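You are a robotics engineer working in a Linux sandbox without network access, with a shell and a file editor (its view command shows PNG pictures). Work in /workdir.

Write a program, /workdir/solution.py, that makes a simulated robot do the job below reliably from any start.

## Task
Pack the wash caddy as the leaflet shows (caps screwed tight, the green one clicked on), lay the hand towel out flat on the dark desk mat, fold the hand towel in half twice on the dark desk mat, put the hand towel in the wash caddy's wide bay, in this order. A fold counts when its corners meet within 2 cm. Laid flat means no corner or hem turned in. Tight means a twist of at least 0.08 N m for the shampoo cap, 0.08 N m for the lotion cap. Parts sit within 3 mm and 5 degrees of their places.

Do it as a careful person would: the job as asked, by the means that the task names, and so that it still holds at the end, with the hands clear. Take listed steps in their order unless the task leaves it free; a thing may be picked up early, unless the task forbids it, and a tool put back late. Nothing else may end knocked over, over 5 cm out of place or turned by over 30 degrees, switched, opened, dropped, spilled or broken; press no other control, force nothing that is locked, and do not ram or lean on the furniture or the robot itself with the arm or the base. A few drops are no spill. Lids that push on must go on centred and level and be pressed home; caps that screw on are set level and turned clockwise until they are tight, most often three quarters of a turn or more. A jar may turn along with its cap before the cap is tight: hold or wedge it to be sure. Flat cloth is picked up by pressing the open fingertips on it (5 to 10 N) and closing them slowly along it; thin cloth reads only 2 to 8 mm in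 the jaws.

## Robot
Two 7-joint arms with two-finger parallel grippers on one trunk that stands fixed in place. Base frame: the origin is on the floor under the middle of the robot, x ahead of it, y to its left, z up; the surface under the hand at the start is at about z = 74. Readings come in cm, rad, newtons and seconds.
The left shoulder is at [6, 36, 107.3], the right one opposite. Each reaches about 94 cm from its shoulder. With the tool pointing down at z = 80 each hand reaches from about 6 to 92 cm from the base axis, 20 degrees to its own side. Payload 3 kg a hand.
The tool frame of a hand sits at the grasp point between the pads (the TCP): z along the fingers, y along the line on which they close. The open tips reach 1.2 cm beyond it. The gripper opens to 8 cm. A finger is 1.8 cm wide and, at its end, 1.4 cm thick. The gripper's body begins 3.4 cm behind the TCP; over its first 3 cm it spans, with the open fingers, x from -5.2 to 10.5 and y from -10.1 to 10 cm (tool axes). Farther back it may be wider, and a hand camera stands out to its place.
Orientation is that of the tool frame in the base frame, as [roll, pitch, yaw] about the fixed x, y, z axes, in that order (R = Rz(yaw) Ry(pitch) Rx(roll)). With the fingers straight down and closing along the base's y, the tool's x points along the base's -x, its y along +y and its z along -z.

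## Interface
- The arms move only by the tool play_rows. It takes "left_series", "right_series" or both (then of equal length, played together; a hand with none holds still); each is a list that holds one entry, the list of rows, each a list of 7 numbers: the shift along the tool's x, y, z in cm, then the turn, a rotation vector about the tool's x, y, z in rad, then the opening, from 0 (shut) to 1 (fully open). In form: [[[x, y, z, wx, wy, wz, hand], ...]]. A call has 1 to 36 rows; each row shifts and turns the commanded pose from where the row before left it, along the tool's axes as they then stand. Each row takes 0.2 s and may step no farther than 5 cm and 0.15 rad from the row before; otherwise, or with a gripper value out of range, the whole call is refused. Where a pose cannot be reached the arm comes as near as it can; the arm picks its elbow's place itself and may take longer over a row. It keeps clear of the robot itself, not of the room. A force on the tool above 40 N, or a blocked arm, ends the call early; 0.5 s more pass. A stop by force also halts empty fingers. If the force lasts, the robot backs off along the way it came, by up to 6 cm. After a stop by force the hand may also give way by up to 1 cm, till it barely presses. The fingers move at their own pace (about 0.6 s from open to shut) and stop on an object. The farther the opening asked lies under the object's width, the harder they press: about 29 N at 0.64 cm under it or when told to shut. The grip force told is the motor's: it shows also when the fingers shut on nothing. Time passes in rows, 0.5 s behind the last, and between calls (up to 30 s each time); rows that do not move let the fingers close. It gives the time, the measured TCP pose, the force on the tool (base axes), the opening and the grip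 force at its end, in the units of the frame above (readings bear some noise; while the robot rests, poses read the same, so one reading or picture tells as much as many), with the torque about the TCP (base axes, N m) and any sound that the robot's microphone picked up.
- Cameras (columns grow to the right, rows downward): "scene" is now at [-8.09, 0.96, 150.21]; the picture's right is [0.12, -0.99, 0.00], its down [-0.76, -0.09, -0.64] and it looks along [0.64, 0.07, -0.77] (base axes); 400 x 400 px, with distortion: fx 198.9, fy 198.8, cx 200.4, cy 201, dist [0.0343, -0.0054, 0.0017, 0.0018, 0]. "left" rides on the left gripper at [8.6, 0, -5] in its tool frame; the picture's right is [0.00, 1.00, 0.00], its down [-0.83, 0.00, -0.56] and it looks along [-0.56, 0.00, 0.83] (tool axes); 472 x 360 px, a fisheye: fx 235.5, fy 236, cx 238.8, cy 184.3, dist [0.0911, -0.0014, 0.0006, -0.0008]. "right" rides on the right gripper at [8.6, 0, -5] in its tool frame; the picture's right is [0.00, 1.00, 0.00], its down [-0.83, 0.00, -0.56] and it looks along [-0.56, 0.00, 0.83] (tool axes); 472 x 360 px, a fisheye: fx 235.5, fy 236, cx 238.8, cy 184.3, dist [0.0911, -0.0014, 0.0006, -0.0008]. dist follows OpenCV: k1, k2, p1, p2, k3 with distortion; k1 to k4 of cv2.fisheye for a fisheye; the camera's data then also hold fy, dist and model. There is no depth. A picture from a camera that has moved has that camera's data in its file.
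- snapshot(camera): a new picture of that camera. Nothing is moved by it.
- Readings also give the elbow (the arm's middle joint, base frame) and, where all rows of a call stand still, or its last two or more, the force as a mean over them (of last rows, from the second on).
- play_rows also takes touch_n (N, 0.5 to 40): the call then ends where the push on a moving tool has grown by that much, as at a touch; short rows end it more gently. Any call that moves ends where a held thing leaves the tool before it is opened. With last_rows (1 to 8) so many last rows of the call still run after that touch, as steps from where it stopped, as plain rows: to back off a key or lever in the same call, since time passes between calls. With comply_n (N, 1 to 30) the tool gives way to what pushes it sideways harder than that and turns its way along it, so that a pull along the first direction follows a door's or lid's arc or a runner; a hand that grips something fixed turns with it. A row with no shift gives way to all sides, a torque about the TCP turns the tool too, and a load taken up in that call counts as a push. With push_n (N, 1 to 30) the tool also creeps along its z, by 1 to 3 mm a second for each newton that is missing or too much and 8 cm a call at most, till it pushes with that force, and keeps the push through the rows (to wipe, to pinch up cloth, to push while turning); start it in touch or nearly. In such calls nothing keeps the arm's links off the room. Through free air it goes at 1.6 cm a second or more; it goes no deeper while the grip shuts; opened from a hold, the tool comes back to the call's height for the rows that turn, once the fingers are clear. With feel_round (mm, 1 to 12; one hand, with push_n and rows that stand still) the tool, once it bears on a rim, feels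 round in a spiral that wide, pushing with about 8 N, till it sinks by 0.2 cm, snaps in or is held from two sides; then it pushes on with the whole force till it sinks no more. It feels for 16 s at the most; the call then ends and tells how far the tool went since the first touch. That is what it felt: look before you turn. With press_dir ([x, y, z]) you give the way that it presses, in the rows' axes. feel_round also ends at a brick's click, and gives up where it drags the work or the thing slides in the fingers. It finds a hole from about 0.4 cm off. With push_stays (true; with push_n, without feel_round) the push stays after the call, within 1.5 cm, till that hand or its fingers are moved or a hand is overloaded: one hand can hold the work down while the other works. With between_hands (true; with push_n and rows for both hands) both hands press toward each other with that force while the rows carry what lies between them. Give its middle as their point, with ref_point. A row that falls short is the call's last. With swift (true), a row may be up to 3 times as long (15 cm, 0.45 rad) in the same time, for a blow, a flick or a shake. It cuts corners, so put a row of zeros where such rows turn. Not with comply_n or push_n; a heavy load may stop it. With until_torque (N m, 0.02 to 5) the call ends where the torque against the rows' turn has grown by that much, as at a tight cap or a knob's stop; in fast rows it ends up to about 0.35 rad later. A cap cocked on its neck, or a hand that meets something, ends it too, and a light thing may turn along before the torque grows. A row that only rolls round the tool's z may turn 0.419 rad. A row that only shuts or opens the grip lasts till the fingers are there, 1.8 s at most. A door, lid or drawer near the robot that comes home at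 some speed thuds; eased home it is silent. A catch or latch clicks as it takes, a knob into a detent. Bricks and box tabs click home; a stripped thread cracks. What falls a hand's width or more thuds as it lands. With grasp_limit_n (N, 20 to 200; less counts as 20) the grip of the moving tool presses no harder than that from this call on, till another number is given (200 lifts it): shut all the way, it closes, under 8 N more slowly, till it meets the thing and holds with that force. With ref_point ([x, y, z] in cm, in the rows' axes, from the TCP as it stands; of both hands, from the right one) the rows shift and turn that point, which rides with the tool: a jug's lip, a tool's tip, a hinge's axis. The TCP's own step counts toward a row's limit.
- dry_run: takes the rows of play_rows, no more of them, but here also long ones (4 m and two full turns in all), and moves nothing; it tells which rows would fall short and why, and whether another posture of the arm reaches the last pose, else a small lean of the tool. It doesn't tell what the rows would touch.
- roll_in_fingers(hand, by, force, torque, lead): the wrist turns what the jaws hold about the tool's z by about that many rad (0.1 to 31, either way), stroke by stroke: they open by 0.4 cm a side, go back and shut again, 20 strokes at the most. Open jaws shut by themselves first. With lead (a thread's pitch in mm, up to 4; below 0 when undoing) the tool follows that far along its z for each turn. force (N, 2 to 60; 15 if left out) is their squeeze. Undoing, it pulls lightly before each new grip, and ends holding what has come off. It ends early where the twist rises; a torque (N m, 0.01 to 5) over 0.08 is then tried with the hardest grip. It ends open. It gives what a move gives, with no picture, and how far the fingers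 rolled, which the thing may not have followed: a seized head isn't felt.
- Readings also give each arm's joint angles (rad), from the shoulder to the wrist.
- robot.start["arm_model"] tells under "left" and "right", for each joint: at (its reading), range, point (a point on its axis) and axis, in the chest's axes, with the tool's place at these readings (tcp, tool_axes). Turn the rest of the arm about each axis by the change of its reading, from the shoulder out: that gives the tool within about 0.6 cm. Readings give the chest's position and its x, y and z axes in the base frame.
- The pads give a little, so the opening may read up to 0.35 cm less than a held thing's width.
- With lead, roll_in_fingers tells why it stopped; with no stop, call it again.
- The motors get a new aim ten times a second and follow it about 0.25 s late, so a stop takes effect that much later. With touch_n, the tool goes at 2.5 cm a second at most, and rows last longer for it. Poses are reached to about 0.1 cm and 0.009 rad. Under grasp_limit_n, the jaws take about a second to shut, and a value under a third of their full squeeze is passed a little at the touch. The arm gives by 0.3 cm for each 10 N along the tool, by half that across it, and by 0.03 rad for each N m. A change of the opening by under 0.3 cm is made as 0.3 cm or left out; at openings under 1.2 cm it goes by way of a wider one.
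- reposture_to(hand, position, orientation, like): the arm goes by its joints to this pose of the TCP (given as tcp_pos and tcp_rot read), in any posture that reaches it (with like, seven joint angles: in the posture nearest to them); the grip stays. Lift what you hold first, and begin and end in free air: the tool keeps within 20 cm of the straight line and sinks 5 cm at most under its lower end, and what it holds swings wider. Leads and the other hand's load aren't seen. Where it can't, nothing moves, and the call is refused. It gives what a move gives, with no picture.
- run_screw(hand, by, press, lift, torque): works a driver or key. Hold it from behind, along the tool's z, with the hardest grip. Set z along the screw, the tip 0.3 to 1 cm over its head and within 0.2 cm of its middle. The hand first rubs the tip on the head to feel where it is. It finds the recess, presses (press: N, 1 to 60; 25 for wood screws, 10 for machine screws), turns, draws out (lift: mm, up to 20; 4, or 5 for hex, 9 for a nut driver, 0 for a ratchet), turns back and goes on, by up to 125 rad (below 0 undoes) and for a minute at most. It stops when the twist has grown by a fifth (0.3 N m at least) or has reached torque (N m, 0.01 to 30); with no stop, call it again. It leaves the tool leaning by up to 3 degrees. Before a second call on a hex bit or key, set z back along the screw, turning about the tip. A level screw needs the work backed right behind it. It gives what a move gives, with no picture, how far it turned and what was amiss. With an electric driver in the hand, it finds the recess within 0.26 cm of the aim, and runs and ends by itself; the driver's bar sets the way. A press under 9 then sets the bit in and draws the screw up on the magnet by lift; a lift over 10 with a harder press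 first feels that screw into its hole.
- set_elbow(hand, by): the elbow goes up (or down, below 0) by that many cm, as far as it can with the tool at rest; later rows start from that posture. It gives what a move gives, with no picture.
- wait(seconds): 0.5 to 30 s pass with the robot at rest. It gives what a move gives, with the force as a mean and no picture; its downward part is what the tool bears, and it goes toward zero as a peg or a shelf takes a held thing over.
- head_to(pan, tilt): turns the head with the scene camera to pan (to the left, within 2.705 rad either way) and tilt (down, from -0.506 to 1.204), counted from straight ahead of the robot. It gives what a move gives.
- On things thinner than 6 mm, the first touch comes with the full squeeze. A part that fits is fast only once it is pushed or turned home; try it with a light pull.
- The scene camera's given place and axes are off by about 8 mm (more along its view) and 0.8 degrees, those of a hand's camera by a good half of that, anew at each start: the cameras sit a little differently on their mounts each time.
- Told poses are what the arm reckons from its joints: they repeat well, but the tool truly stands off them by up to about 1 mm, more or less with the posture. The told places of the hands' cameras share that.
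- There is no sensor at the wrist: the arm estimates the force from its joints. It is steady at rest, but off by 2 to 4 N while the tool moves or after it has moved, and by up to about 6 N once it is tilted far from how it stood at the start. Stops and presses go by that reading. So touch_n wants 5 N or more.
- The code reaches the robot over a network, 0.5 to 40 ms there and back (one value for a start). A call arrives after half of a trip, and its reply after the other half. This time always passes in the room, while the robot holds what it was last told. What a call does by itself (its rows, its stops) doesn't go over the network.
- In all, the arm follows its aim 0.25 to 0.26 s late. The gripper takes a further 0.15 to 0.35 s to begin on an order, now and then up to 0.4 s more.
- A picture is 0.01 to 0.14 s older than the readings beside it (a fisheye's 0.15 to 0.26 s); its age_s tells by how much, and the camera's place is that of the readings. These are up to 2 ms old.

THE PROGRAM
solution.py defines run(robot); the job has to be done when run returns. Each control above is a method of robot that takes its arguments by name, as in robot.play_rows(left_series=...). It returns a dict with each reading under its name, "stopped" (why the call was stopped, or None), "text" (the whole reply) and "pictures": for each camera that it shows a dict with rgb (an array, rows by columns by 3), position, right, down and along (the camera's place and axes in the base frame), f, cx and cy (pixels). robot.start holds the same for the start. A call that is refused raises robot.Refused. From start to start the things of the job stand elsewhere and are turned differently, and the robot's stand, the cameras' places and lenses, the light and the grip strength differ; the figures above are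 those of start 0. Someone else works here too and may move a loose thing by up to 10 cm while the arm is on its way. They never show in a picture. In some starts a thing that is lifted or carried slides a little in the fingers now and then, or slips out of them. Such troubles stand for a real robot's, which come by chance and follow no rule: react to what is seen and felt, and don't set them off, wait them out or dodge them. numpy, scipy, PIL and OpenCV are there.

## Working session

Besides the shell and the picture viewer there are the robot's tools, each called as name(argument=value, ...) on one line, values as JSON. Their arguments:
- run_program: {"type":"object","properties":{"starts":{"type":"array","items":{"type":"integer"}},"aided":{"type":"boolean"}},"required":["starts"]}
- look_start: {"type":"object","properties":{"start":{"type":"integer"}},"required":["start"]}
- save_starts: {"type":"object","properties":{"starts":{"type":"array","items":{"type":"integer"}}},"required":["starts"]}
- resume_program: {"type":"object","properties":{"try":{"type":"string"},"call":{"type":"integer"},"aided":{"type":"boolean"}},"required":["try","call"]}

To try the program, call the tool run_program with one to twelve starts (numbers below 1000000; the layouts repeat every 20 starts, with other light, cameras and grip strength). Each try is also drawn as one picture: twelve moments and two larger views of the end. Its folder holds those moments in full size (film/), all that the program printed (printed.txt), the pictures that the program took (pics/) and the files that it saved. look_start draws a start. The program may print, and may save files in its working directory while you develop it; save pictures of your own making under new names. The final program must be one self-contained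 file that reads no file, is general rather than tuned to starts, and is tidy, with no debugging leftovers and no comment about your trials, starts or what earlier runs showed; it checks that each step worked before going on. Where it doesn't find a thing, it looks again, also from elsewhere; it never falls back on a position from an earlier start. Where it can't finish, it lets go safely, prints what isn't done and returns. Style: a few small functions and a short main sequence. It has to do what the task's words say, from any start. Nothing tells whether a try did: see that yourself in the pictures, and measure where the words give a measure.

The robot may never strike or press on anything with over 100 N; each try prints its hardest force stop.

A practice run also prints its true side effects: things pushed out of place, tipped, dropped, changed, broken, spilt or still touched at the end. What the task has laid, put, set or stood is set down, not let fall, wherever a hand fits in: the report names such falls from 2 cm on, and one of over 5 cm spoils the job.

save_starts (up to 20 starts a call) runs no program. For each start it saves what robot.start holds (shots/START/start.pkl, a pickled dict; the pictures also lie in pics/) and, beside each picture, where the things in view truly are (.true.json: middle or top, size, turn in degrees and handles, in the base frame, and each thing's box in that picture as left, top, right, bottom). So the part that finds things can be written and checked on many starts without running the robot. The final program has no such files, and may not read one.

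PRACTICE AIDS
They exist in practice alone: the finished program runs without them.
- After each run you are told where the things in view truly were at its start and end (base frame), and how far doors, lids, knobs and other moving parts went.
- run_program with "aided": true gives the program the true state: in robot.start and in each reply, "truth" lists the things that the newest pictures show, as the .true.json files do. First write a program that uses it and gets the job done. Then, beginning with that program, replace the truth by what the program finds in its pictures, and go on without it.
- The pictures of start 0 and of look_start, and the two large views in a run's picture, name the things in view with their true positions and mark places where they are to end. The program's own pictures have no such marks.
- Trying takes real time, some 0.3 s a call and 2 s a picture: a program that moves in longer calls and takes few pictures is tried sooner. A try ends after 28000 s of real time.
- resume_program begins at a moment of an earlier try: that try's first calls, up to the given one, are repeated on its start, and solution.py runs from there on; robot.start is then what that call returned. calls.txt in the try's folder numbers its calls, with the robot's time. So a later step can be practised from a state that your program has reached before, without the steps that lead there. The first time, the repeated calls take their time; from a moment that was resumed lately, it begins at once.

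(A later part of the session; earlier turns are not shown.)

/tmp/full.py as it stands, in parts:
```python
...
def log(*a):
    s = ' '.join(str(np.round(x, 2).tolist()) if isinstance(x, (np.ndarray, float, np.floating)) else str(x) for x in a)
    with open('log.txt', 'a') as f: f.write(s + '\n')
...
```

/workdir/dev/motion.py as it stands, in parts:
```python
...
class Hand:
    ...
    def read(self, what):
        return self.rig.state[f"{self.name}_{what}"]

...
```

View /workdir/v/a.png

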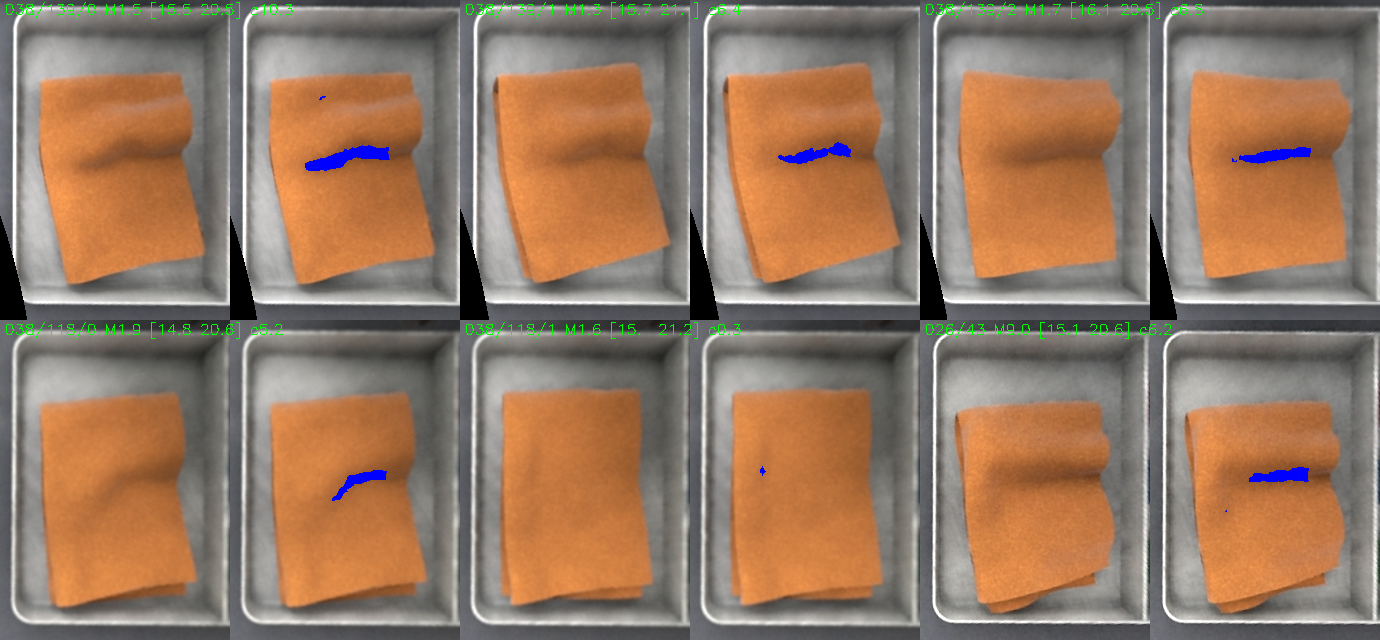

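```bash
cd /workdir && for d in runs/038_start* runs/030_start* runs/028_start{83,99,98}; do echo "$d"; grep -E "^(REL3|G3)" $d/log.txt | cut -c1-60; grep -A3 "^REL3" $d/log.txt | grep -E "push_n" | cut -c1-260; done 2>&1 | head -120
```

```text
runs/038_start111
G3 [[60.08, 19.75, 76.99, 0.12, -0.01, -0.0]] [[65.9, 9.5, 7
REL3 [[49.21, -14.72, 77.4, -1.58, -0.01, 0.0]] [[38.4, -19.
  #260 t=674.3 r=1416  {'push_n': 8, 'press_dir': [-0.0, -0.01, 1.0]} l:p[52.29, -14.82, 77.11] F[-3.2, 1.8, 7.6] g7.98 q[1.0, 0.9, -0.2, 1.6, 0.2, 0.7, -0.9]
runs/038_start112
G3 [[60.27, 20.76, 76.89, 0.08, -0.01, 0.0]] [[65.8, 10.1, 7
REL3 [[49.37, -14.54, 77.29, -1.58, -0.01, 0.0]] [[38.1, -19
  #259 t=681.7 r=1401  {'push_n': 8, 'press_dir': [0.0, -0.01, 1.0]} l:p[52.39, -14.7, 77.06] F[-2.1, -1.3, 7.7] g7.99 q[0.9, 0.8, -0.1, 1.6, 0.1, 0.7, -0.8]
runs/038_start113
G3 [[56.37, 20.03, 77.07, 0.04, 0.0, -0.0]] [[61.1, 9.4, 75.
REL3 [[43.89, -14.6, 77.4, -1.58, -0.0, 0.01]] [[33.4, -20.1
  #271 t=697.3 r=1431  {'push_n': 8, 'press_dir': [0.0, -0.0, 1.0]} l:p[46.88, -14.72, 77.19] F[-2.4, 0.1, 8.0] g7.97 q[1.0, 0.8, -0.2, 1.8, 0.2, 0.6, -0.8]
runs/038_start114
G3 [[60.83, 19.49, 77.26, 0.06, -0.0, -0.0]] [[66.2, 10.7, 7
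REL3 [[49.1, -14.57, 77.69, -1.58, -0.01, 0.01]] [[40.0, -20
  #279 t=737.1 r=1575  {'push_n': 8, 'press_dir': [0.01, -0.01, 1.0]} l:p[52.12, -14.68, 77.26] F[-3.1, -1.0, 7.0] g7.98 q[1.0, 0.8, -0.2, 1.6, 0.2, 0.7, -0.9]
runs/038_start115
G3 [[60.23, 20.02, 77.01, 0.06, -0.0, -0.0]] [[65.3, 9.8, 75
REL3 [[49.02, -14.86, 77.5, -1.58, -0.0, 0.01]] [[39.4, -20.
  #323 t=858.5 r=1856  {'push_n': 8, 'press_dir': [0.0, -0.0, 1.0]} l:p[52.06, -14.97, 77.13] F[-5.3, -1.6, 8.0] g7.94 q[0.9, 0.8, -0.1, 1.6, 0.1, 0.7, -0.8]
runs/038_start116
G3 [[60.12, 19.57, 77.04, 0.16, -0.0, 0.0]] [[66.2, 9.7, 74.
REL3 [[49.17, -14.56, 77.54, -1.58, -0.01, 0.0]] [[39.0, -20
  #259 t=670.4 r=1404  {'push_n': 8, 'press_dir': [0.0, -0.01, 1.0]} l:p[52.2, -14.67, 77.17] F[-2.1, -0.1, 8.1] g7.94 q[0.9, 0.8, -0.0, 1.6, 0.0, 0.7, -0.8]
runs/038_start117
G3 [[65.61, 20.31, 77.11, 0.09, -0.01, 0.0]] [[70.9, 10.6, 7
REL3 [[54.06, -14.32, 77.71, -1.59, -0.0, 0.0]] [[44.2, -20.
  #259 t=679.7 r=1400  {'push_n': 8, 'press_dir': [-0.0, -0.0, 1.0]} l:p[57.12, -14.52, 77.25] F[-2.2, 0.2, 6.8] g7.94 q[0.6, 1.0, 0.3, 1.4, -0.3, 0.8, -0.7]
runs/038_start118
G3 [[65.64, 15.01, 77.08, 0.11, -0.0, 0.0]] [[71.8, 5.3, 74.
REL3 [[54.2, -19.38, 77.42, -1.58, -0.01, 0.01]] [[44.3, -25
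G3 [[65.49, 16.42, 77.0, 0.06, -0.0, 0.0]] [[70.9, 6.4, 76.0
REL3 [[53.98, -19.33, 77.62, -1.58, -0.01, 0.0]] [[43.9, -25
  #258 t=664.2 r=1372  {'push_n': 8, 'press_dir': [0.01, -0.01, 1.0]} l:p[57.12, -19.47, 77.1] F[-2.4, 0.4, 8.6] g8.0 q[0.8, 1.1, 0.1, 1.2, -0.1, 0.9, -0.7]
  #470 t=1213.8 r=2874  {'push_n': 8, 'press_dir': [0.0, -0.01, 1.0]} l:p[57.11, -19.37, 77.16] F[-2.9, 0.6, 8.3] g7.95 q[0.7, 1.1, 0.1, 1.2, -0.1, 0.9, -0.7]
runs/038_start120
G3 [[64.89, 30.92, 77.0, 0.07, -0.0, 0.0]] [[69.5, 20.2, 75.
REL3 [[53.97, -4.75, 77.41, -1.58, -0.0, 0.0]] [[43.1, -9.7,
  #274 t=700.3 r=1461  {'push_n': 8, 'press_dir': [0.0, -0.0, 1.0]} l:p[56.98, -4.85, 77.17] F[-0.7, 1.5, 8.3] g7.97 q[0.9, 0.8, -0.2, 1.8, 0.3, 0.6, -1.1]
runs/038_start121
G3 [[70.38, 14.97, 77.08, 0.1, -0.0, -0.0]] [[76.3, 5.3, 74.
REL3 [[59.13, -19.92, 77.52, -1.59, -0.04, 0.04]] [[49.6, -2
  #268 t=717.4 r=1512  {'push_n': 8, 'press_dir': [0.04, -0.04, 1.0]} l:p[62.22, -20.09, 77.28] F[-1.2, 1.8, 7.9] g7.98 q[0.9, 1.2, -0.3, 0.9, 0.3, 1.0, -0.9]
runs/038_start126
G3 [[57.32, 9.01, 77.08, -0.03, -0.0, -0.0]] [[61.1, -1.3, 7
REL3 [[43.97, -24.34, 77.54, -1.59, -0.01, 0.01]] [[34.1, -2
  #263 t=685.6 r=1418  {'push_n': 8, 'press_dir': [0.01, -0.01, 1.0]} l:p[46.95, -24.51, 77.21] F[-2.2, -1.6, 8.3] g7.92 q[0.9, 1.0, 0.2, 1.4, -0.2, 0.8, -0.5]
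runs/038_start139
G3 [[70.1, 9.75, 77.06, 0.16, 0.0, -0.0]] [[75.8, -0.4, 75.0
REL3 [[59.05, -24.45, 77.75, -1.57, -0.17, 0.19]] [[50.2, -3
G3 [[70.1, 9.83, 77.26, 0.09, -0.0, 0.0]] [[75.3, 0.6, 75.6]
REL3 [[59.05, -24.56, 77.74, -1.57, -0.17, 0.19]] [[50.7, -3
G3 [[70.27, 10.48, 77.06, 0.05, -0.01, 0.0]] [[74.7, 0.0, 76
REL3 [[59.14, -24.5, 77.66, -1.58, -0.17, 0.19]] [[49.1, -30
  #258 t=660.0 r=1403  {'push_n': 8, 'press_dir': [0.18, -0.17, 0.97]} l:p[62.05, -24.67, 77.93] F[-1.1, 2.4, 8.0] g8.0 q[1.0, 1.2, -0.3, 0.9, 0.3, 0.8, -0.9]
  #391 t=993.5 r=2310  {'push_n': 8, 'press_dir': [0.18, -0.17, 0.97]} l:p[61.89, -24.68, 78.0] F[-0.4, -0.3, 9.5] g8.0 q[0.9, 1.2, -0.2, 0.9, 0.3, 0.7, -0.9]
  #523 t=1322.0 r=3351  {'push_n': 8, 'press_dir': [0.18, -0.17, 0.97]} l:p[62.03, -24.56, 77.99] F[-1.5, 0.5, 7.6] g7.97 q[0.7, 1.2, 0.2, 0.9, -0.3, 0.7, -0.6]
runs/030_start40
G3 [[65.83, 30.25, 77.06, 0.09, -0.0, 0.0]] [[70.9, 20.1, 75
REL3 [[54.13, -4.49, 77.51, -1.57, -0.0, 0.01]] [[44.6, -10.
  #144 t=331.4 r=989  {'push_n': 8, 'press_dir': [0.0, -0.0, 1.0]} l:p[57.06, -4.55, 77.24] F[-2.2, -0.5, 8.4] g7.92 q[0.6, 0.8, 0.1, 1.8, -0.1, 0.6, -0.8]
runs/030_start46
G3 [[56.7, 9.84, 77.07, -0.13, -0.01, -0.0]] [[59.6, -1.4, 7
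REL3 [[43.92, -24.57, 77.51, -1.58, -0.0, 0.0]] [[33.3, -29.
  #145 t=348.9 r=1077  {'push_n': 8, 'press_dir': [0.0, -0.0, 1.0]} l:p[46.93, -24.68, 77.33] F[-6.0, 0.6, 7.2] g7.94 q[0.7, 1.0, 0.4, 1.3, -0.5, 0.9, -0.4]
runs/030_start49
G3 [[55.14, 25.12, 77.04, 0.07, -0.01, -0.0]] [[61.1, 15.2, 
REL3 [[44.09, -9.48, 77.31, -1.58, -0.01, 0.0]] [[34.1, -15.
  #128 t=299.1 r=942  {'push_n': 8, 'press_dir': [0.0, -0.01, 1.0]} l:p[47.2, -9.6, 77.12] F[-1.1, -0.3, 6.9] g8.0 q[0.7, 0.7, 0.1, 1.9, -0.1, 0.5, -0.7]
runs/030_start51
G3 [[59.9, 20.21, 76.96, 0.03, -0.0, 0.0]] [[64.8, 9.7, 76.0
REL3 [[49.06, -14.53, 77.4, -1.57, -0.01, 0.0]] [[39.3, -20.
  #163 t=398.7 r=1224  {'push_n': 8, 'press_dir': [0.0, -0.01, 1.0]} l:p[52.17, -14.6, 77.09] F[-1.7, -0.9, 7.2] g7.97 q[1.0, 0.8, -0.2, 1.6, 0.2, 0.7, -0.9]
runs/030_start53
G3 [[55.44, 19.55, 77.08, -0.06, -0.01, -0.0]] [[59.9, 10.3,
REL3 [[55.49, 19.5, 76.69, -0.06, -0.01, 0.0]] [[59.9, 10.3,
G3 [[55.94, 19.17, 77.09, 0.0, -0.0, -0.0]] [[60.3, 10.0, 76
REL3 [[44.01, -14.51, 77.38, -1.57, 0.0, -0.0]] [[35.0, -19.
  #156 t=378.8 r=1124  {'push_n': 8, 'press_dir': [0.01, 0.0, 1.0]} l:p[55.69, 22.59, 76.61] F[-0.8, -4.0, 7.1] g7.94 q[0.6, 0.5, -0.3, 2.3, 0.4, 0.4, -0.1]
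  #177 t=420.1 r=1332  {'push_n': 8, 'press_dir': [0.0, 0.0, 1.0]} l:p[47.02, -14.57, 77.22] F[-1.9, -0.7, 7.4] g7.98 q[1.0, 0.8, -0.2, 1.8, 0.2, 0.6, -0.8]
runs/030_start57
G3 [[65.39, 20.24, 76.88, 0.07, -0.01, 0.0]] [[71.1, 10.2, 7
REL3 [[54.06, -14.48, 77.53, -1.57, -0.01, 0.0]] [[44.5, -21
  #128 t=303.3 r=992  {'push_n': 8, 'press_dir': [0.0, -0.01, 1.0]} l:p[57.17, -14.56, 77.16] F[-4.6, 2.3, 8.1] g7.98 q[0.8, 0.9, 0.0, 1.4, -0.0, 0.8, -0.8] stops so far: 2, the hardest at 40 N
runs/028_start83
G3 [[64.81, 11.66, 77.06, 0.05, -0.0, 0.0]] [[70.7, 3.1, 76.
REL3 [[53.95, -24.29, 77.79, -1.58, -0.04, 0.04]] [[46.1, -3
G3 [[65.04, 10.11, 77.17, 0.07, -0.0, -0.0]] [[70.2, 0.4, 74
REL3 [[54.03, -24.41, 77.65, -1.58, -0.03, 0.04]] [[44.6, -2
  #296 t=780.1 r=1830  {'push_n': 8, 'press_dir': [0.04, -0.04, 1.0]} l:p[57.0, -24.45, 77.25] F[-1.3, 0.1, 8.3] g8.0 q[0.7, 1.2, 0.2, 0.9, -0.3, 1.0, -0.6]
  #503 t=1332.2 r=3276  {'push_n': 8, 'press_dir': [0.04, -0.03, 1.0]} l:p[57.08, -24.55, 77.3] F[-2.0, 0.6, 7.5] g7.99 q[0.7, 1.2, 0.2, 0.9, -0.3, 1.0, -0.6]
runs/028_start99
G3 [[70.03, 10.98, 76.94, 0.11, -0.0, -0.0]] [[75.8, 0.6, 75
REL3 [[59.67, -24.03, 77.52, -1.63, -0.18, 0.19]] [[49.5, -3
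G3 [[70.5, 10.77, 76.95, 0.02, -0.01, 0.0]] [[74.8, 0.4, 75.
REL3 [[59.69, -24.16, 77.61, -1.62, -0.18, 0.18]] [[50.7, -3
G3 [[69.73, 10.89, 76.96, 0.07, -0.0, 0.0]] [[74.9, 1.6, 76.
REL3 [[59.65, -24.02, 77.5, -1.63, -0.17, 0.19]] [[50.8, -30
  #259 t=655.7 r=1645  {'push_n': 8, 'press_dir': [0.17, -0.19, 0.97]} l:p[62.69, -24.16, 77.89] F[0.2, -0.8, 8.1] g8.0 q[1.0, 1.3, -0.3, 0.9, 0.4, 0.8, -1.0]
  #426 t=1069.2 r=2813  {'push_n': 8, 'press_dir': [0.17, -0.18, 0.97]} l:p[62.5, -24.45, 77.84] F[-0.7, -0.7, 8.6] g8.0 q[0.7, 1.3, 0.3, 0.9, -0.3, 0.8, -0.7]
  #593 t=1484.0 r=4045  {'push_n': 8, 'press_dir': [0.17, -0.18, 0.97]} l:p[62.63, -24.31, 77.8] F[1.1, 0.2, 7.7] g8.0 q[0.6, 1.3, 0.4, 0.9, -0.5, 0.8, -0.6]
runs/028_start98
G3 [[65.39, 16.66, 76.92, 0.02, -0.0, -0.01]] [[71.1, 6.7, 7
REL3 [[54.29, -19.46, 77.38, -1.58, -0.01, 0.01]] [[44.4, -2
  #258 t=658.3 r=1548  {'push_n': 8, 'press_dir': [0.01, -0.01, 1.0]} l:p[57.33, -19.52, 77.1] F[-1.6, -0.8, 7.8] g7.96 q[0.7, 1.1, 0.1, 1.2, -0.1, 0.9, -0.7]
```

```bash
cd /workdir && cat > ky.py <<'E'
import sys,glob,ast,re,numpy as np
for run in sys.argv[1:]:
    for d in sorted(glob.glob(f'runs/{run}_start*')):
        L=open(d+'/log.txt').read().split('\n'); rows=[]
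        for l in L:
            if l.startswith('KIT'):
                k=ast.literal_eval(l[4:l.index('}')+1]); c=k['caddy'][3]
                rows.append('/'.join(f"{np.degrees((k[b][3]-c+np.pi/4)%(np.pi/2)-np.pi/4):+.0f}" for b in ('bp','bb','bg')))
        print(d[5:],' '.join(rows))
E
python3 ky.py 028 038; grep -E "roll_in" runs/038_start111/log.txt runs/028_start80/log.txt | cut -c1-520
```

```text
028_start80 +0/+0/-1 +1/+0/-1 +1/+0/+1 +1/+1/+1 -1/+1/+1 -1/-2/+1 +0/-3/+2
028_start81 +0/-1/-1 +0/+1/-1 +1/+0/+0 +1/-2/+2 +1/+1/+2 -1/-3/+1 +1/-3/+3
028_start82 +0/+0/+0 +1/+1/-1 +1/+1/+2 +1/-1/+2 -1/+0/+2 -1/-2/+2 -1/-3/+3
028_start83 +0/+1/-1 +0/+1/-1 +1/+1/+0 +0/+1/+0 +0/+1/+1 -1/-3/+1 -1/-3/+1
028_start84 -1/+0/+0 +0/+1/+0 +1/+1/+2 +1/+1/+2 -1/+0/+2 -1/-1/+2 -1/-2/+2
028_start86 +0/+0/+0 +1/+0/-1 +0/+0/+1 +1/+1/+1 -3/+1/+1 -2/-3/+1 -2/-3/+0
028_start87 -1/+0/+0 +0/+0/-1 +1/+1/+2 +1/+0/+1 -1/-1/+1 -1/-3/+1 -1/-3/+1
028_start88 +0/-1/+0 +1/+1/-1 +0/+1/+1 +1/+1/+2 -1/+1/+1 -1/-3/+1 -2/-3/+2
028_start89 -1/+0/+0 +0/+1/-1 +0/+1/-1 +1/-2/+1 -2/+0/-1 -2/+0/-1 -1/-3/+0 -2/-3/-1
028_start93 +0/+1/+0 +1/+1/+0 +2/+1/+1 +1/+0/+1 -1/+0/+2 +0/-4/+2 -1/-4/+1
028_start98 +0/+0/+0 +1/+1/-1 +1/+1/+1 +0/-2/+1 -1/-3/+1 -1/-3/+1 +1/-2/+2
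028_start99 +1/+0/+1 +1/+1/-1 +1/+1/+1 +1/-1/+1 +1/+1/-1 +0/-2/+0 +0/-2/+2
038_start111 +0/+0/+0 +2/+0/-1 +1/+1/+1 +1/+1/+1 +1/+1/+2 +1/-5/+2 +0/-5/+1
038_start112 +0/+0/-1 +0/+0/-1 +0/+1/+2 +0/+0/+1 -2/+0/+1 -2/-4/+2 -1/-4/+1
038_start113 +0/+0/+0 +1/+0/-1 +1/+1/+1 +1/-1/-1 +1/+0/+0 -3/+0/-1 -3/-3/-1 -3/-3/+1
038_start114 +0/+0/+0 +0/+1/-1 +0/+1/+1 +0/-1/+1 -1/-1/+1 -1/-4/+1 -2/-3/+1
038_start115 +1/+0/+0 +1/+1/+0 +1/+1/+1 +1/+1/+0 +1/+0/+1 +1/-1/+2 +0/-5/+1 +0/-4/+1
038_start116 +0/+0/-1 +0/+0/-1 +0/+1/+1 +1/+0/+0 -1/-1/+2 +0/-4/+1 -1/-4/+0
038_start117 +0/+0/+0 +1/+0/-1 +1/+1/+1 +1/+0/+0 -2/-1/+0 -2/-2/+1 -1/-2/+1
038_start118 +0/+0/+0 +1/+1/+0 +1/+0/+0 +1/-1/+1 +0/+0/+1 +1/-1/+1 +1/-2/+1
038_start120 +0/+0/+0 +0/+0/-1 +0/+1/+1 +1/+1/+1 -1/+0/+1 +0/-3/+1 +0/-3/+0
038_start121 +0/+0/+0 +1/+1/-1 +1/+1/+0 +0/+0/-1 +0/+0/+0 +0/-3/+1 -1/-4/+1
038_start126 +0/+1/+0 +1/+1/-1 +1/+1/+2 +1/+0/+2 +1/+0/+2 +1/-4/+2 +0/-4/-1
038_start139 +0/+0/+0 +1/+1/-1 +1/+1/+1 +0/-2/+1 -2/+0/+1 -1/-5/+2 -1/-5/+1
runs/038_start111/log.txt:  #77 t=202.6 r=373 roll_in_fingers {'by': 16, 'force': 20, 'torque': 0.15, 'lead': 3} r:p[56.77, -26.87, 85.13] F[-0.3, -0.2, -0.3] g4.45 q[0.4, 0.3, -0.2, 2.3, 0.1, 0.5, -0.3] fingers rolled: 12.776 strokes: 7 stopped: the twist at the wrist rose to the torque asked for
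runs/038_start111/log.txt:  #98 t=306.8 r=520 roll_in_fingers {'by': 16, 'force': 20, 'torque': 0.15, 'lead': 3} r:p[48.39, -27.02, 84.91] F[0.6, 0.5, 0.2] g4.48 q[0.1, 0.1, 0.1, 2.6, -0.0, 0.4, -1.0] fingers rolled: 14.329 strokes: 8 stopped: the twist at the wrist rose to the torque asked for
runs/028_start80/log.txt:  #77 t=206.2 r=445 roll_in_fingers {'by': 16, 'force': 20, 'torque': 0.15, 'lead': 3} r:p[61.59, -16.81, 85.07] F[0.2, 0.6, 1.5] g4.44 q[0.4, 0.4, -0.1, 2.1, 0.1, 0.6, -0.3] fingers rolled: 12.479 strokes: 7 stopped: the twist at the wrist rose to the torque asked for
runs/028_start80/log.txt:  #97 t=302.9 r=644 roll_in_fingers {'by': 16, 'force': 20, 'torque': 0.15, 'lead': 3} r:p[53.44, -16.82, 84.87] F[0.9, 2.6, 0.3] g4.44 q[0.6, 0.3, -0.2, 2.4, 0.1, 0.5, -0.3] fingers rolled: 12.479 strokes: 7 stopped: the twist at the wrist rose to the torque asked for
```

```bash
cd /workdir && ls runs/038_start111 runs/029_start100 | head -60; cat ks.py | head -30; diff dev/kitdo.py dev/kitdo_029.py; ls runs/038_start111/pics | tail -3
```

```text
runs/029_start100:
calls.txt
film
film.png
pics
printed.txt
solution.py

runs/038_start111:
calls.txt
film
film.png
log.txt
pics
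printed.txt
solution.py
top01.png
top02.png
top03.png
top04.png
top05.png
top06.png
top07.png
top08.png
# offline surveys of a run: ks.py RUN START...
import sys,re,glob,json,ast,cv2,numpy as np
S={'log':lambda *a:None,'P':{}}
for m in 'base kitsee kitdo'.split():
    src=open(f'/workdir/dev/{m}.py').read().replace("        if max(capped, loose) > 0.45:","        DBG.append(f'{colour[0]} c{capped:.2f} l{loose:.2f}')\n        if max(capped, loose) > 0.45:").replace("        if score < 0.5:\n","        DBG.append(f'b{score:.2f}')\n        if score < 0.5:\n")
    exec(compile(src,m,'exec'),S)
DBG=S['DBG']=[]
def load(f):
    x=json.load(open(f[:-4]+'.json')); x={k:(np.array(v) if isinstance(v,list) else v) for k,v in x.items()}; x['rgb']=cv2.imread(f)[:,:,::-1].copy(); return x
def surveys(run,st):
    d=f'/workdir/runs/{run}_start{st}'; L=open(d+'/log.txt').read().split('\n'); pics=[f for f in sorted(glob.glob(d+'/pics/*.png')) if '/000_' not in f]; k=-1; cur=[]
    for l in L:
        if ' snap ' in l:
            k+=1
            if k>=len(pics): return
            cur.append(pics[k])
        if l.startswith(('AIM','SPY')): cur=[]
        if l.startswith('KIT'):
            mount=np.array(ast.literal_eval(l[l.rindex('['):])); yield [p for p in cur if 'right' in p],mount; cur=[]
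if __name__=='__main__':
  for st in sys.argv[2:]:
    mid=None
    for ps,mount in surveys(sys.argv[1],st):
        views=[S['View'](load(p),mount) for p in ps]
        if mid is None: mid=views[1].camera['position'][:2]+[10,0]
        DBG.clear(); kit=S['search_kit'](views[:3],mid); mid=kit['caddy'][:2]+[0,-8]
        print(st,len(ps),ps[0][-14:],' '.join(DBG))
64,65c64,66
<     yaw = 1.1 if place[2] < CADDY_RIM else 0.0  # over the tray, this keeps the hand between the caddy and the leaflet
<     return pose(place, place[2] + 2.4, yaw, 0.25 * toward(yaw)) if colour == "green" else pose(place, place[2] + 1.7, yaw)
---
>     if colour == "green":
>         return pose(place, place[2] + 2.4, 0.0, (0.25, 0.0))
>     return pose(place, place[2] + 1.7, np.pi / 2 if place[2] < CADDY_RIM else 0.0)
171,176d171
< def next_part(kit, loose):
<     """What to pack next, or None; the tall bottle goes before one that stands close by it."""
<     todo, tall = [thing for thing in PACKING_ORDER if thing in loose or not is_home(kit, thing)], ("bottle", "green")
<     return tall if tall in todo and norm(kit[tall][:2] - kit[todo[0]][:2]) < 7.5 else next(iter(todo), None)
< 
< 
182c177
<         thing = next_part(kit, loose)
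---
>         thing = next((thing for thing in PACKING_ORDER if thing in loose or not is_home(kit, thing)), None)
296_left.png
300_left.json
300_left.png
```

```bash
cd /workdir && cat se.py; python3 se.py 038; python3 se.py 030
```

```text
# corner errors (lateral, along; rel. D) of every fold sequence: se.py RUN...
import sys,glob,re,numpy as np,ast
def f(v): return '('+','.join(f'{x:4.1f}' for x in v)+')'
def M(C): return max(np.linalg.norm(a[:2]-b[:2]) for a in C for b in C)
A={1:[],2:[],3:[],'ch':[]}
for run in sys.argv[1:]:
  for d in sorted(glob.glob(f'/workdir/runs/{run}_start*'),key=lambda d:int(d.split('start')[1])):
    stage=0; out=[]; comb=False
    for l in open(d+'/log.txt').read().split('\n'):
        if l.startswith('PINCH'): gap=l[6:]
        if l.startswith('G1'):
            if out: print(d.split('_')[-1][5:],' | '.join(out)); out=[]
            c=C[:,:2]-C[:,:2].mean(0); o=np.argsort(np.arctan2(c[:,1],c[:,0])); F=C[o][:,:2]; al=(F[2]-F[1])/np.linalg.norm(F[2]-F[1]); R=np.array([[al[1],-al[0]],al])
        if l.startswith('H3'): comb=True
        if l.startswith('REL'): stage=int(l[3]); stage=0 if stage==3 and not comb else stage; comb=False
        if l.startswith('TOP'):
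            m=re.search(r'(\[\[[-\d., \[\]]*\]\]) ([\d.]+)$',l)
            if not m: continue
            C=np.array(ast.literal_eval(m.group(1)))
            if stage==1: K=C[o]; e=np.r_[R@(K[0]-K[1])[:2],R@(K[3]-K[2])[:2]]; out.append('R'+f(e[:2])+'L'+f(e[2:])); A[1].append(e)
            if stage>1:
                K=C[o]; Q=R if stage==2 else np.array([[0,-1],[1,0]]); e=np.concatenate([Q@(K[i]-K[1])[:2] for i in (0,3,2)])
                out.append(gap+''.join(f(x) for x in e.reshape(3,2))+f' M{M(K):.1f}'); A[stage].append(e)
                if stage==3: A['ch'].append(e-e2)
                e2=e
            stage=0
    print(d.split('_')[-1][5:],' | '.join(out))
for k,e in A.items(): e=np.array(e); print(k,len(e),'mean',f(e.mean(0)),'sd',f(e.std(0)))
111 R(-0.5,-0.3)L(-0.0,-1.0) | [0.73](-0.2,-0.3)( 0.9,-0.4)( 1.0, 0.3) M1.3 | [1.79](-0.7,-0.4)(-0.6,-0.8)(-0.4, 0.0) M1.0
112 R(-0.1,-0.4)L(-0.0,-1.3) | [0.72](-0.1,-0.4)( 1.1,-0.5)( 0.9,-0.2) M1.2 | [1.82](-0.5, 0.0)( 0.0,-0.3)(-0.1, 0.7) M1.0
113 R( 0.6,-0.3)L( 0.3,-0.8) | [0.7]( 0.7,-0.4)( 1.7,-0.5)( 1.9, 0.0) M1.9 | [1.75]( 0.0,-0.3)( 0.1,-0.7)(-0.2,-0.2) M0.7
114 R(-0.4,-0.3)L( 0.3,-1.2) | [0.73](-0.1,-0.3)( 1.1, 0.2)( 0.7,-0.2) M1.3 | [1.74]( 0.3,-0.2)( 1.1, 0.2)( 1.0, 0.1) M1.1
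115 R( 0.1,-0.3)L( 0.5,-1.0) | [0.68]( 0.4,-0.3)( 1.6,-0.2)( 1.2,-0.2) M1.6 | [1.98]( 0.0,-0.1)( 0.5,-0.4)(-0.1,-0.6) M0.6
116 R(-0.1,-0.3)L(-0.1,-1.3) | [0.7](-0.0,-0.4)( 1.2,-0.5)( 1.1,-0.1) M1.3 | [1.82](-0.3,-0.2)( 0.2,-0.4)(-0.1, 0.0) M0.5
117 R(-0.7,-0.5)L( 0.3,-1.2) | [0.67](-0.3,-0.5)( 1.2, 0.2)( 0.8, 0.0) M1.7 | [1.79]( 0.5, 0.1)( 0.7, 0.9)( 0.8, 1.0) M1.3
118 R(-0.5,-0.4)L( 0.3,-1.0) | [0.7](-0.6,-0.4)( 1.1,-0.1)( 0.9, 0.0) M1.7 | [2.0](-1.2, 1.2)( 0.4, 1.7)( 0.1, 1.9) M1.9
118 R(-0.1,-0.4)L(-0.2,-1.0) | [0.85]( 0.3,-0.4)( 0.7,-0.9)( 1.1, 0.1) M1.1 | [1.85]( 0.1,-0.2)( 0.2,-0.6)( 1.0, 0.8) M1.6
120 R(-0.6,-0.6)L(-0.1,-1.2) | [0.72]( 0.3,-0.8)( 1.3,-1.2)( 1.4,-1.1) M1.8 | [1.92]( 0.2,-0.2)(-0.2,-1.0)( 0.4,-0.5) M1.0
121 R(-0.3,-0.2)L( 0.1,-1.1) | [0.72](-0.2,-0.2)( 1.2,-0.1)( 1.1, 0.2) M1.4 | [1.75](-0.4,-0.2)( 0.0,-0.4)(-0.2, 0.0) M0.4
126 R(-0.4,-0.8)L( 0.1,-1.1) | [0.69](-0.4,-0.9)( 1.3,-0.3)( 1.1,-0.1) M1.8 | [1.95](-0.8,-0.9)(-0.5,-1.5)(-0.7,-1.6) M1.7
139 R(-0.3,-0.4)L( 0.0,-1.2) | [0.69](-0.3,-0.5)( 1.1,-0.8)( 0.9,-0.6) M1.4 | [2.21](-0.4,-0.6)( 0.1,-1.0)(-0.4,-1.4) M1.5
139 R(-0.9,-0.9)L( 0.5,-1.5) | [0.75](-0.7,-1.0)( 1.0,-0.2)( 0.8,-0.5) M1.9 | [2.03](-0.3,-0.5)( 0.7, 0.2)( 0.9, 0.0) M1.3
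139 R(-0.1,-0.3)L(-0.1,-1.2) | [0.74]( 0.1,-0.3)( 1.0,-0.4)( 0.8,-0.5) M1.1 | [2.02](-0.1,-0.4)(-0.4,-1.3)(-0.5,-1.6) M1.7
139 R(-0.5,-0.1)L( 0.3,-1.0)
1 16 mean (-0.3,-0.4, 0.2,-1.1) sd ( 0.3, 0.2, 0.2, 0.2)
2 15 mean (-0.1,-0.5, 1.2,-0.4, 1.1,-0.2) sd ( 0.4, 0.2, 0.2, 0.4, 0.3, 0.3)
3 15 mean (-0.2,-0.2, 0.2,-0.4, 0.1,-0.1) sd ( 0.4, 0.4, 0.5, 0.8, 0.6, 0.9)
ch 15 mean (-0.2, 0.3,-1.0, 0.0,-1.0, 0.1) sd ( 0.4, 0.4, 0.5, 0.7, 0.7, 0.8)
40 R(-0.4,-0.4)L( 0.0,-1.0) | [0.74](-0.3,-0.4)( 1.0, 0.0)( 0.8, 0.2) M1.4 | [1.92](-0.5,-0.1)( 0.2,-0.2)(-0.5,-0.5) M0.8
46 R(-0.3,-0.6)L( 0.2,-1.5) | [0.7]( 0.1,-0.5)( 0.4,-0.4)( 0.1,-0.6) M0.6 | [2.14]( 0.4, 0.0)(-0.6,-0.6)(-0.8,-0.9) M1.5
49 R(-0.2,-0.1)L(-0.0,-1.0) | [0.66](-0.1,-0.2)( 0.6,-0.5)( 0.4,-0.2) M0.8 | [1.73](-0.9, 0.2)(-0.7,-0.2)(-1.3, 0.1) M1.3
51 R(-0.5,-0.2)L( 0.3,-1.2) | [0.71](-0.3,-0.2)( 0.1,-0.6)( 0.0,-0.5) M0.6 | [2.04]( 0.0, 0.3)(-0.2,-0.3)( 0.3, 0.1) M0.6
53 R(-0.2,-0.4)L(-0.1,-1.0) | [0.75]( 0.3,-0.5)( 0.8,-0.5)( 0.6,-0.0) M0.9 | [1.76]( 0.1,-0.3)(-0.5,-0.7)( 0.1, 0.6) M1.4
57 R(-0.4,-0.2)L( 0.2,-0.9) | [0.65](-0.3,-0.2)( 0.7,-0.8)( 0.6,-0.3) M1.2 | [1.73](-0.1, 0.3)(-0.3,-0.4)(-0.7, 0.1) M0.7
1 6 mean (-0.3,-0.3, 0.1,-1.1) sd ( 0.1, 0.2, 0.1, 0.2)
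2 6 mean (-0.1,-0.3, 0.6,-0.5, 0.4,-0.2) sd ( 0.2, 0.1, 0.3, 0.2, 0.3, 0.3)
3 6 mean (-0.2, 0.1,-0.3,-0.4,-0.5,-0.1) sd ( 0.4, 0.2, 0.3, 0.2, 0.5, 0.5)
ch 6 mean (-0.1, 0.4,-0.9, 0.1,-0.9, 0.2) sd ( 0.4, 0.1, 0.3, 0.3, 0.7, 0.5)
```

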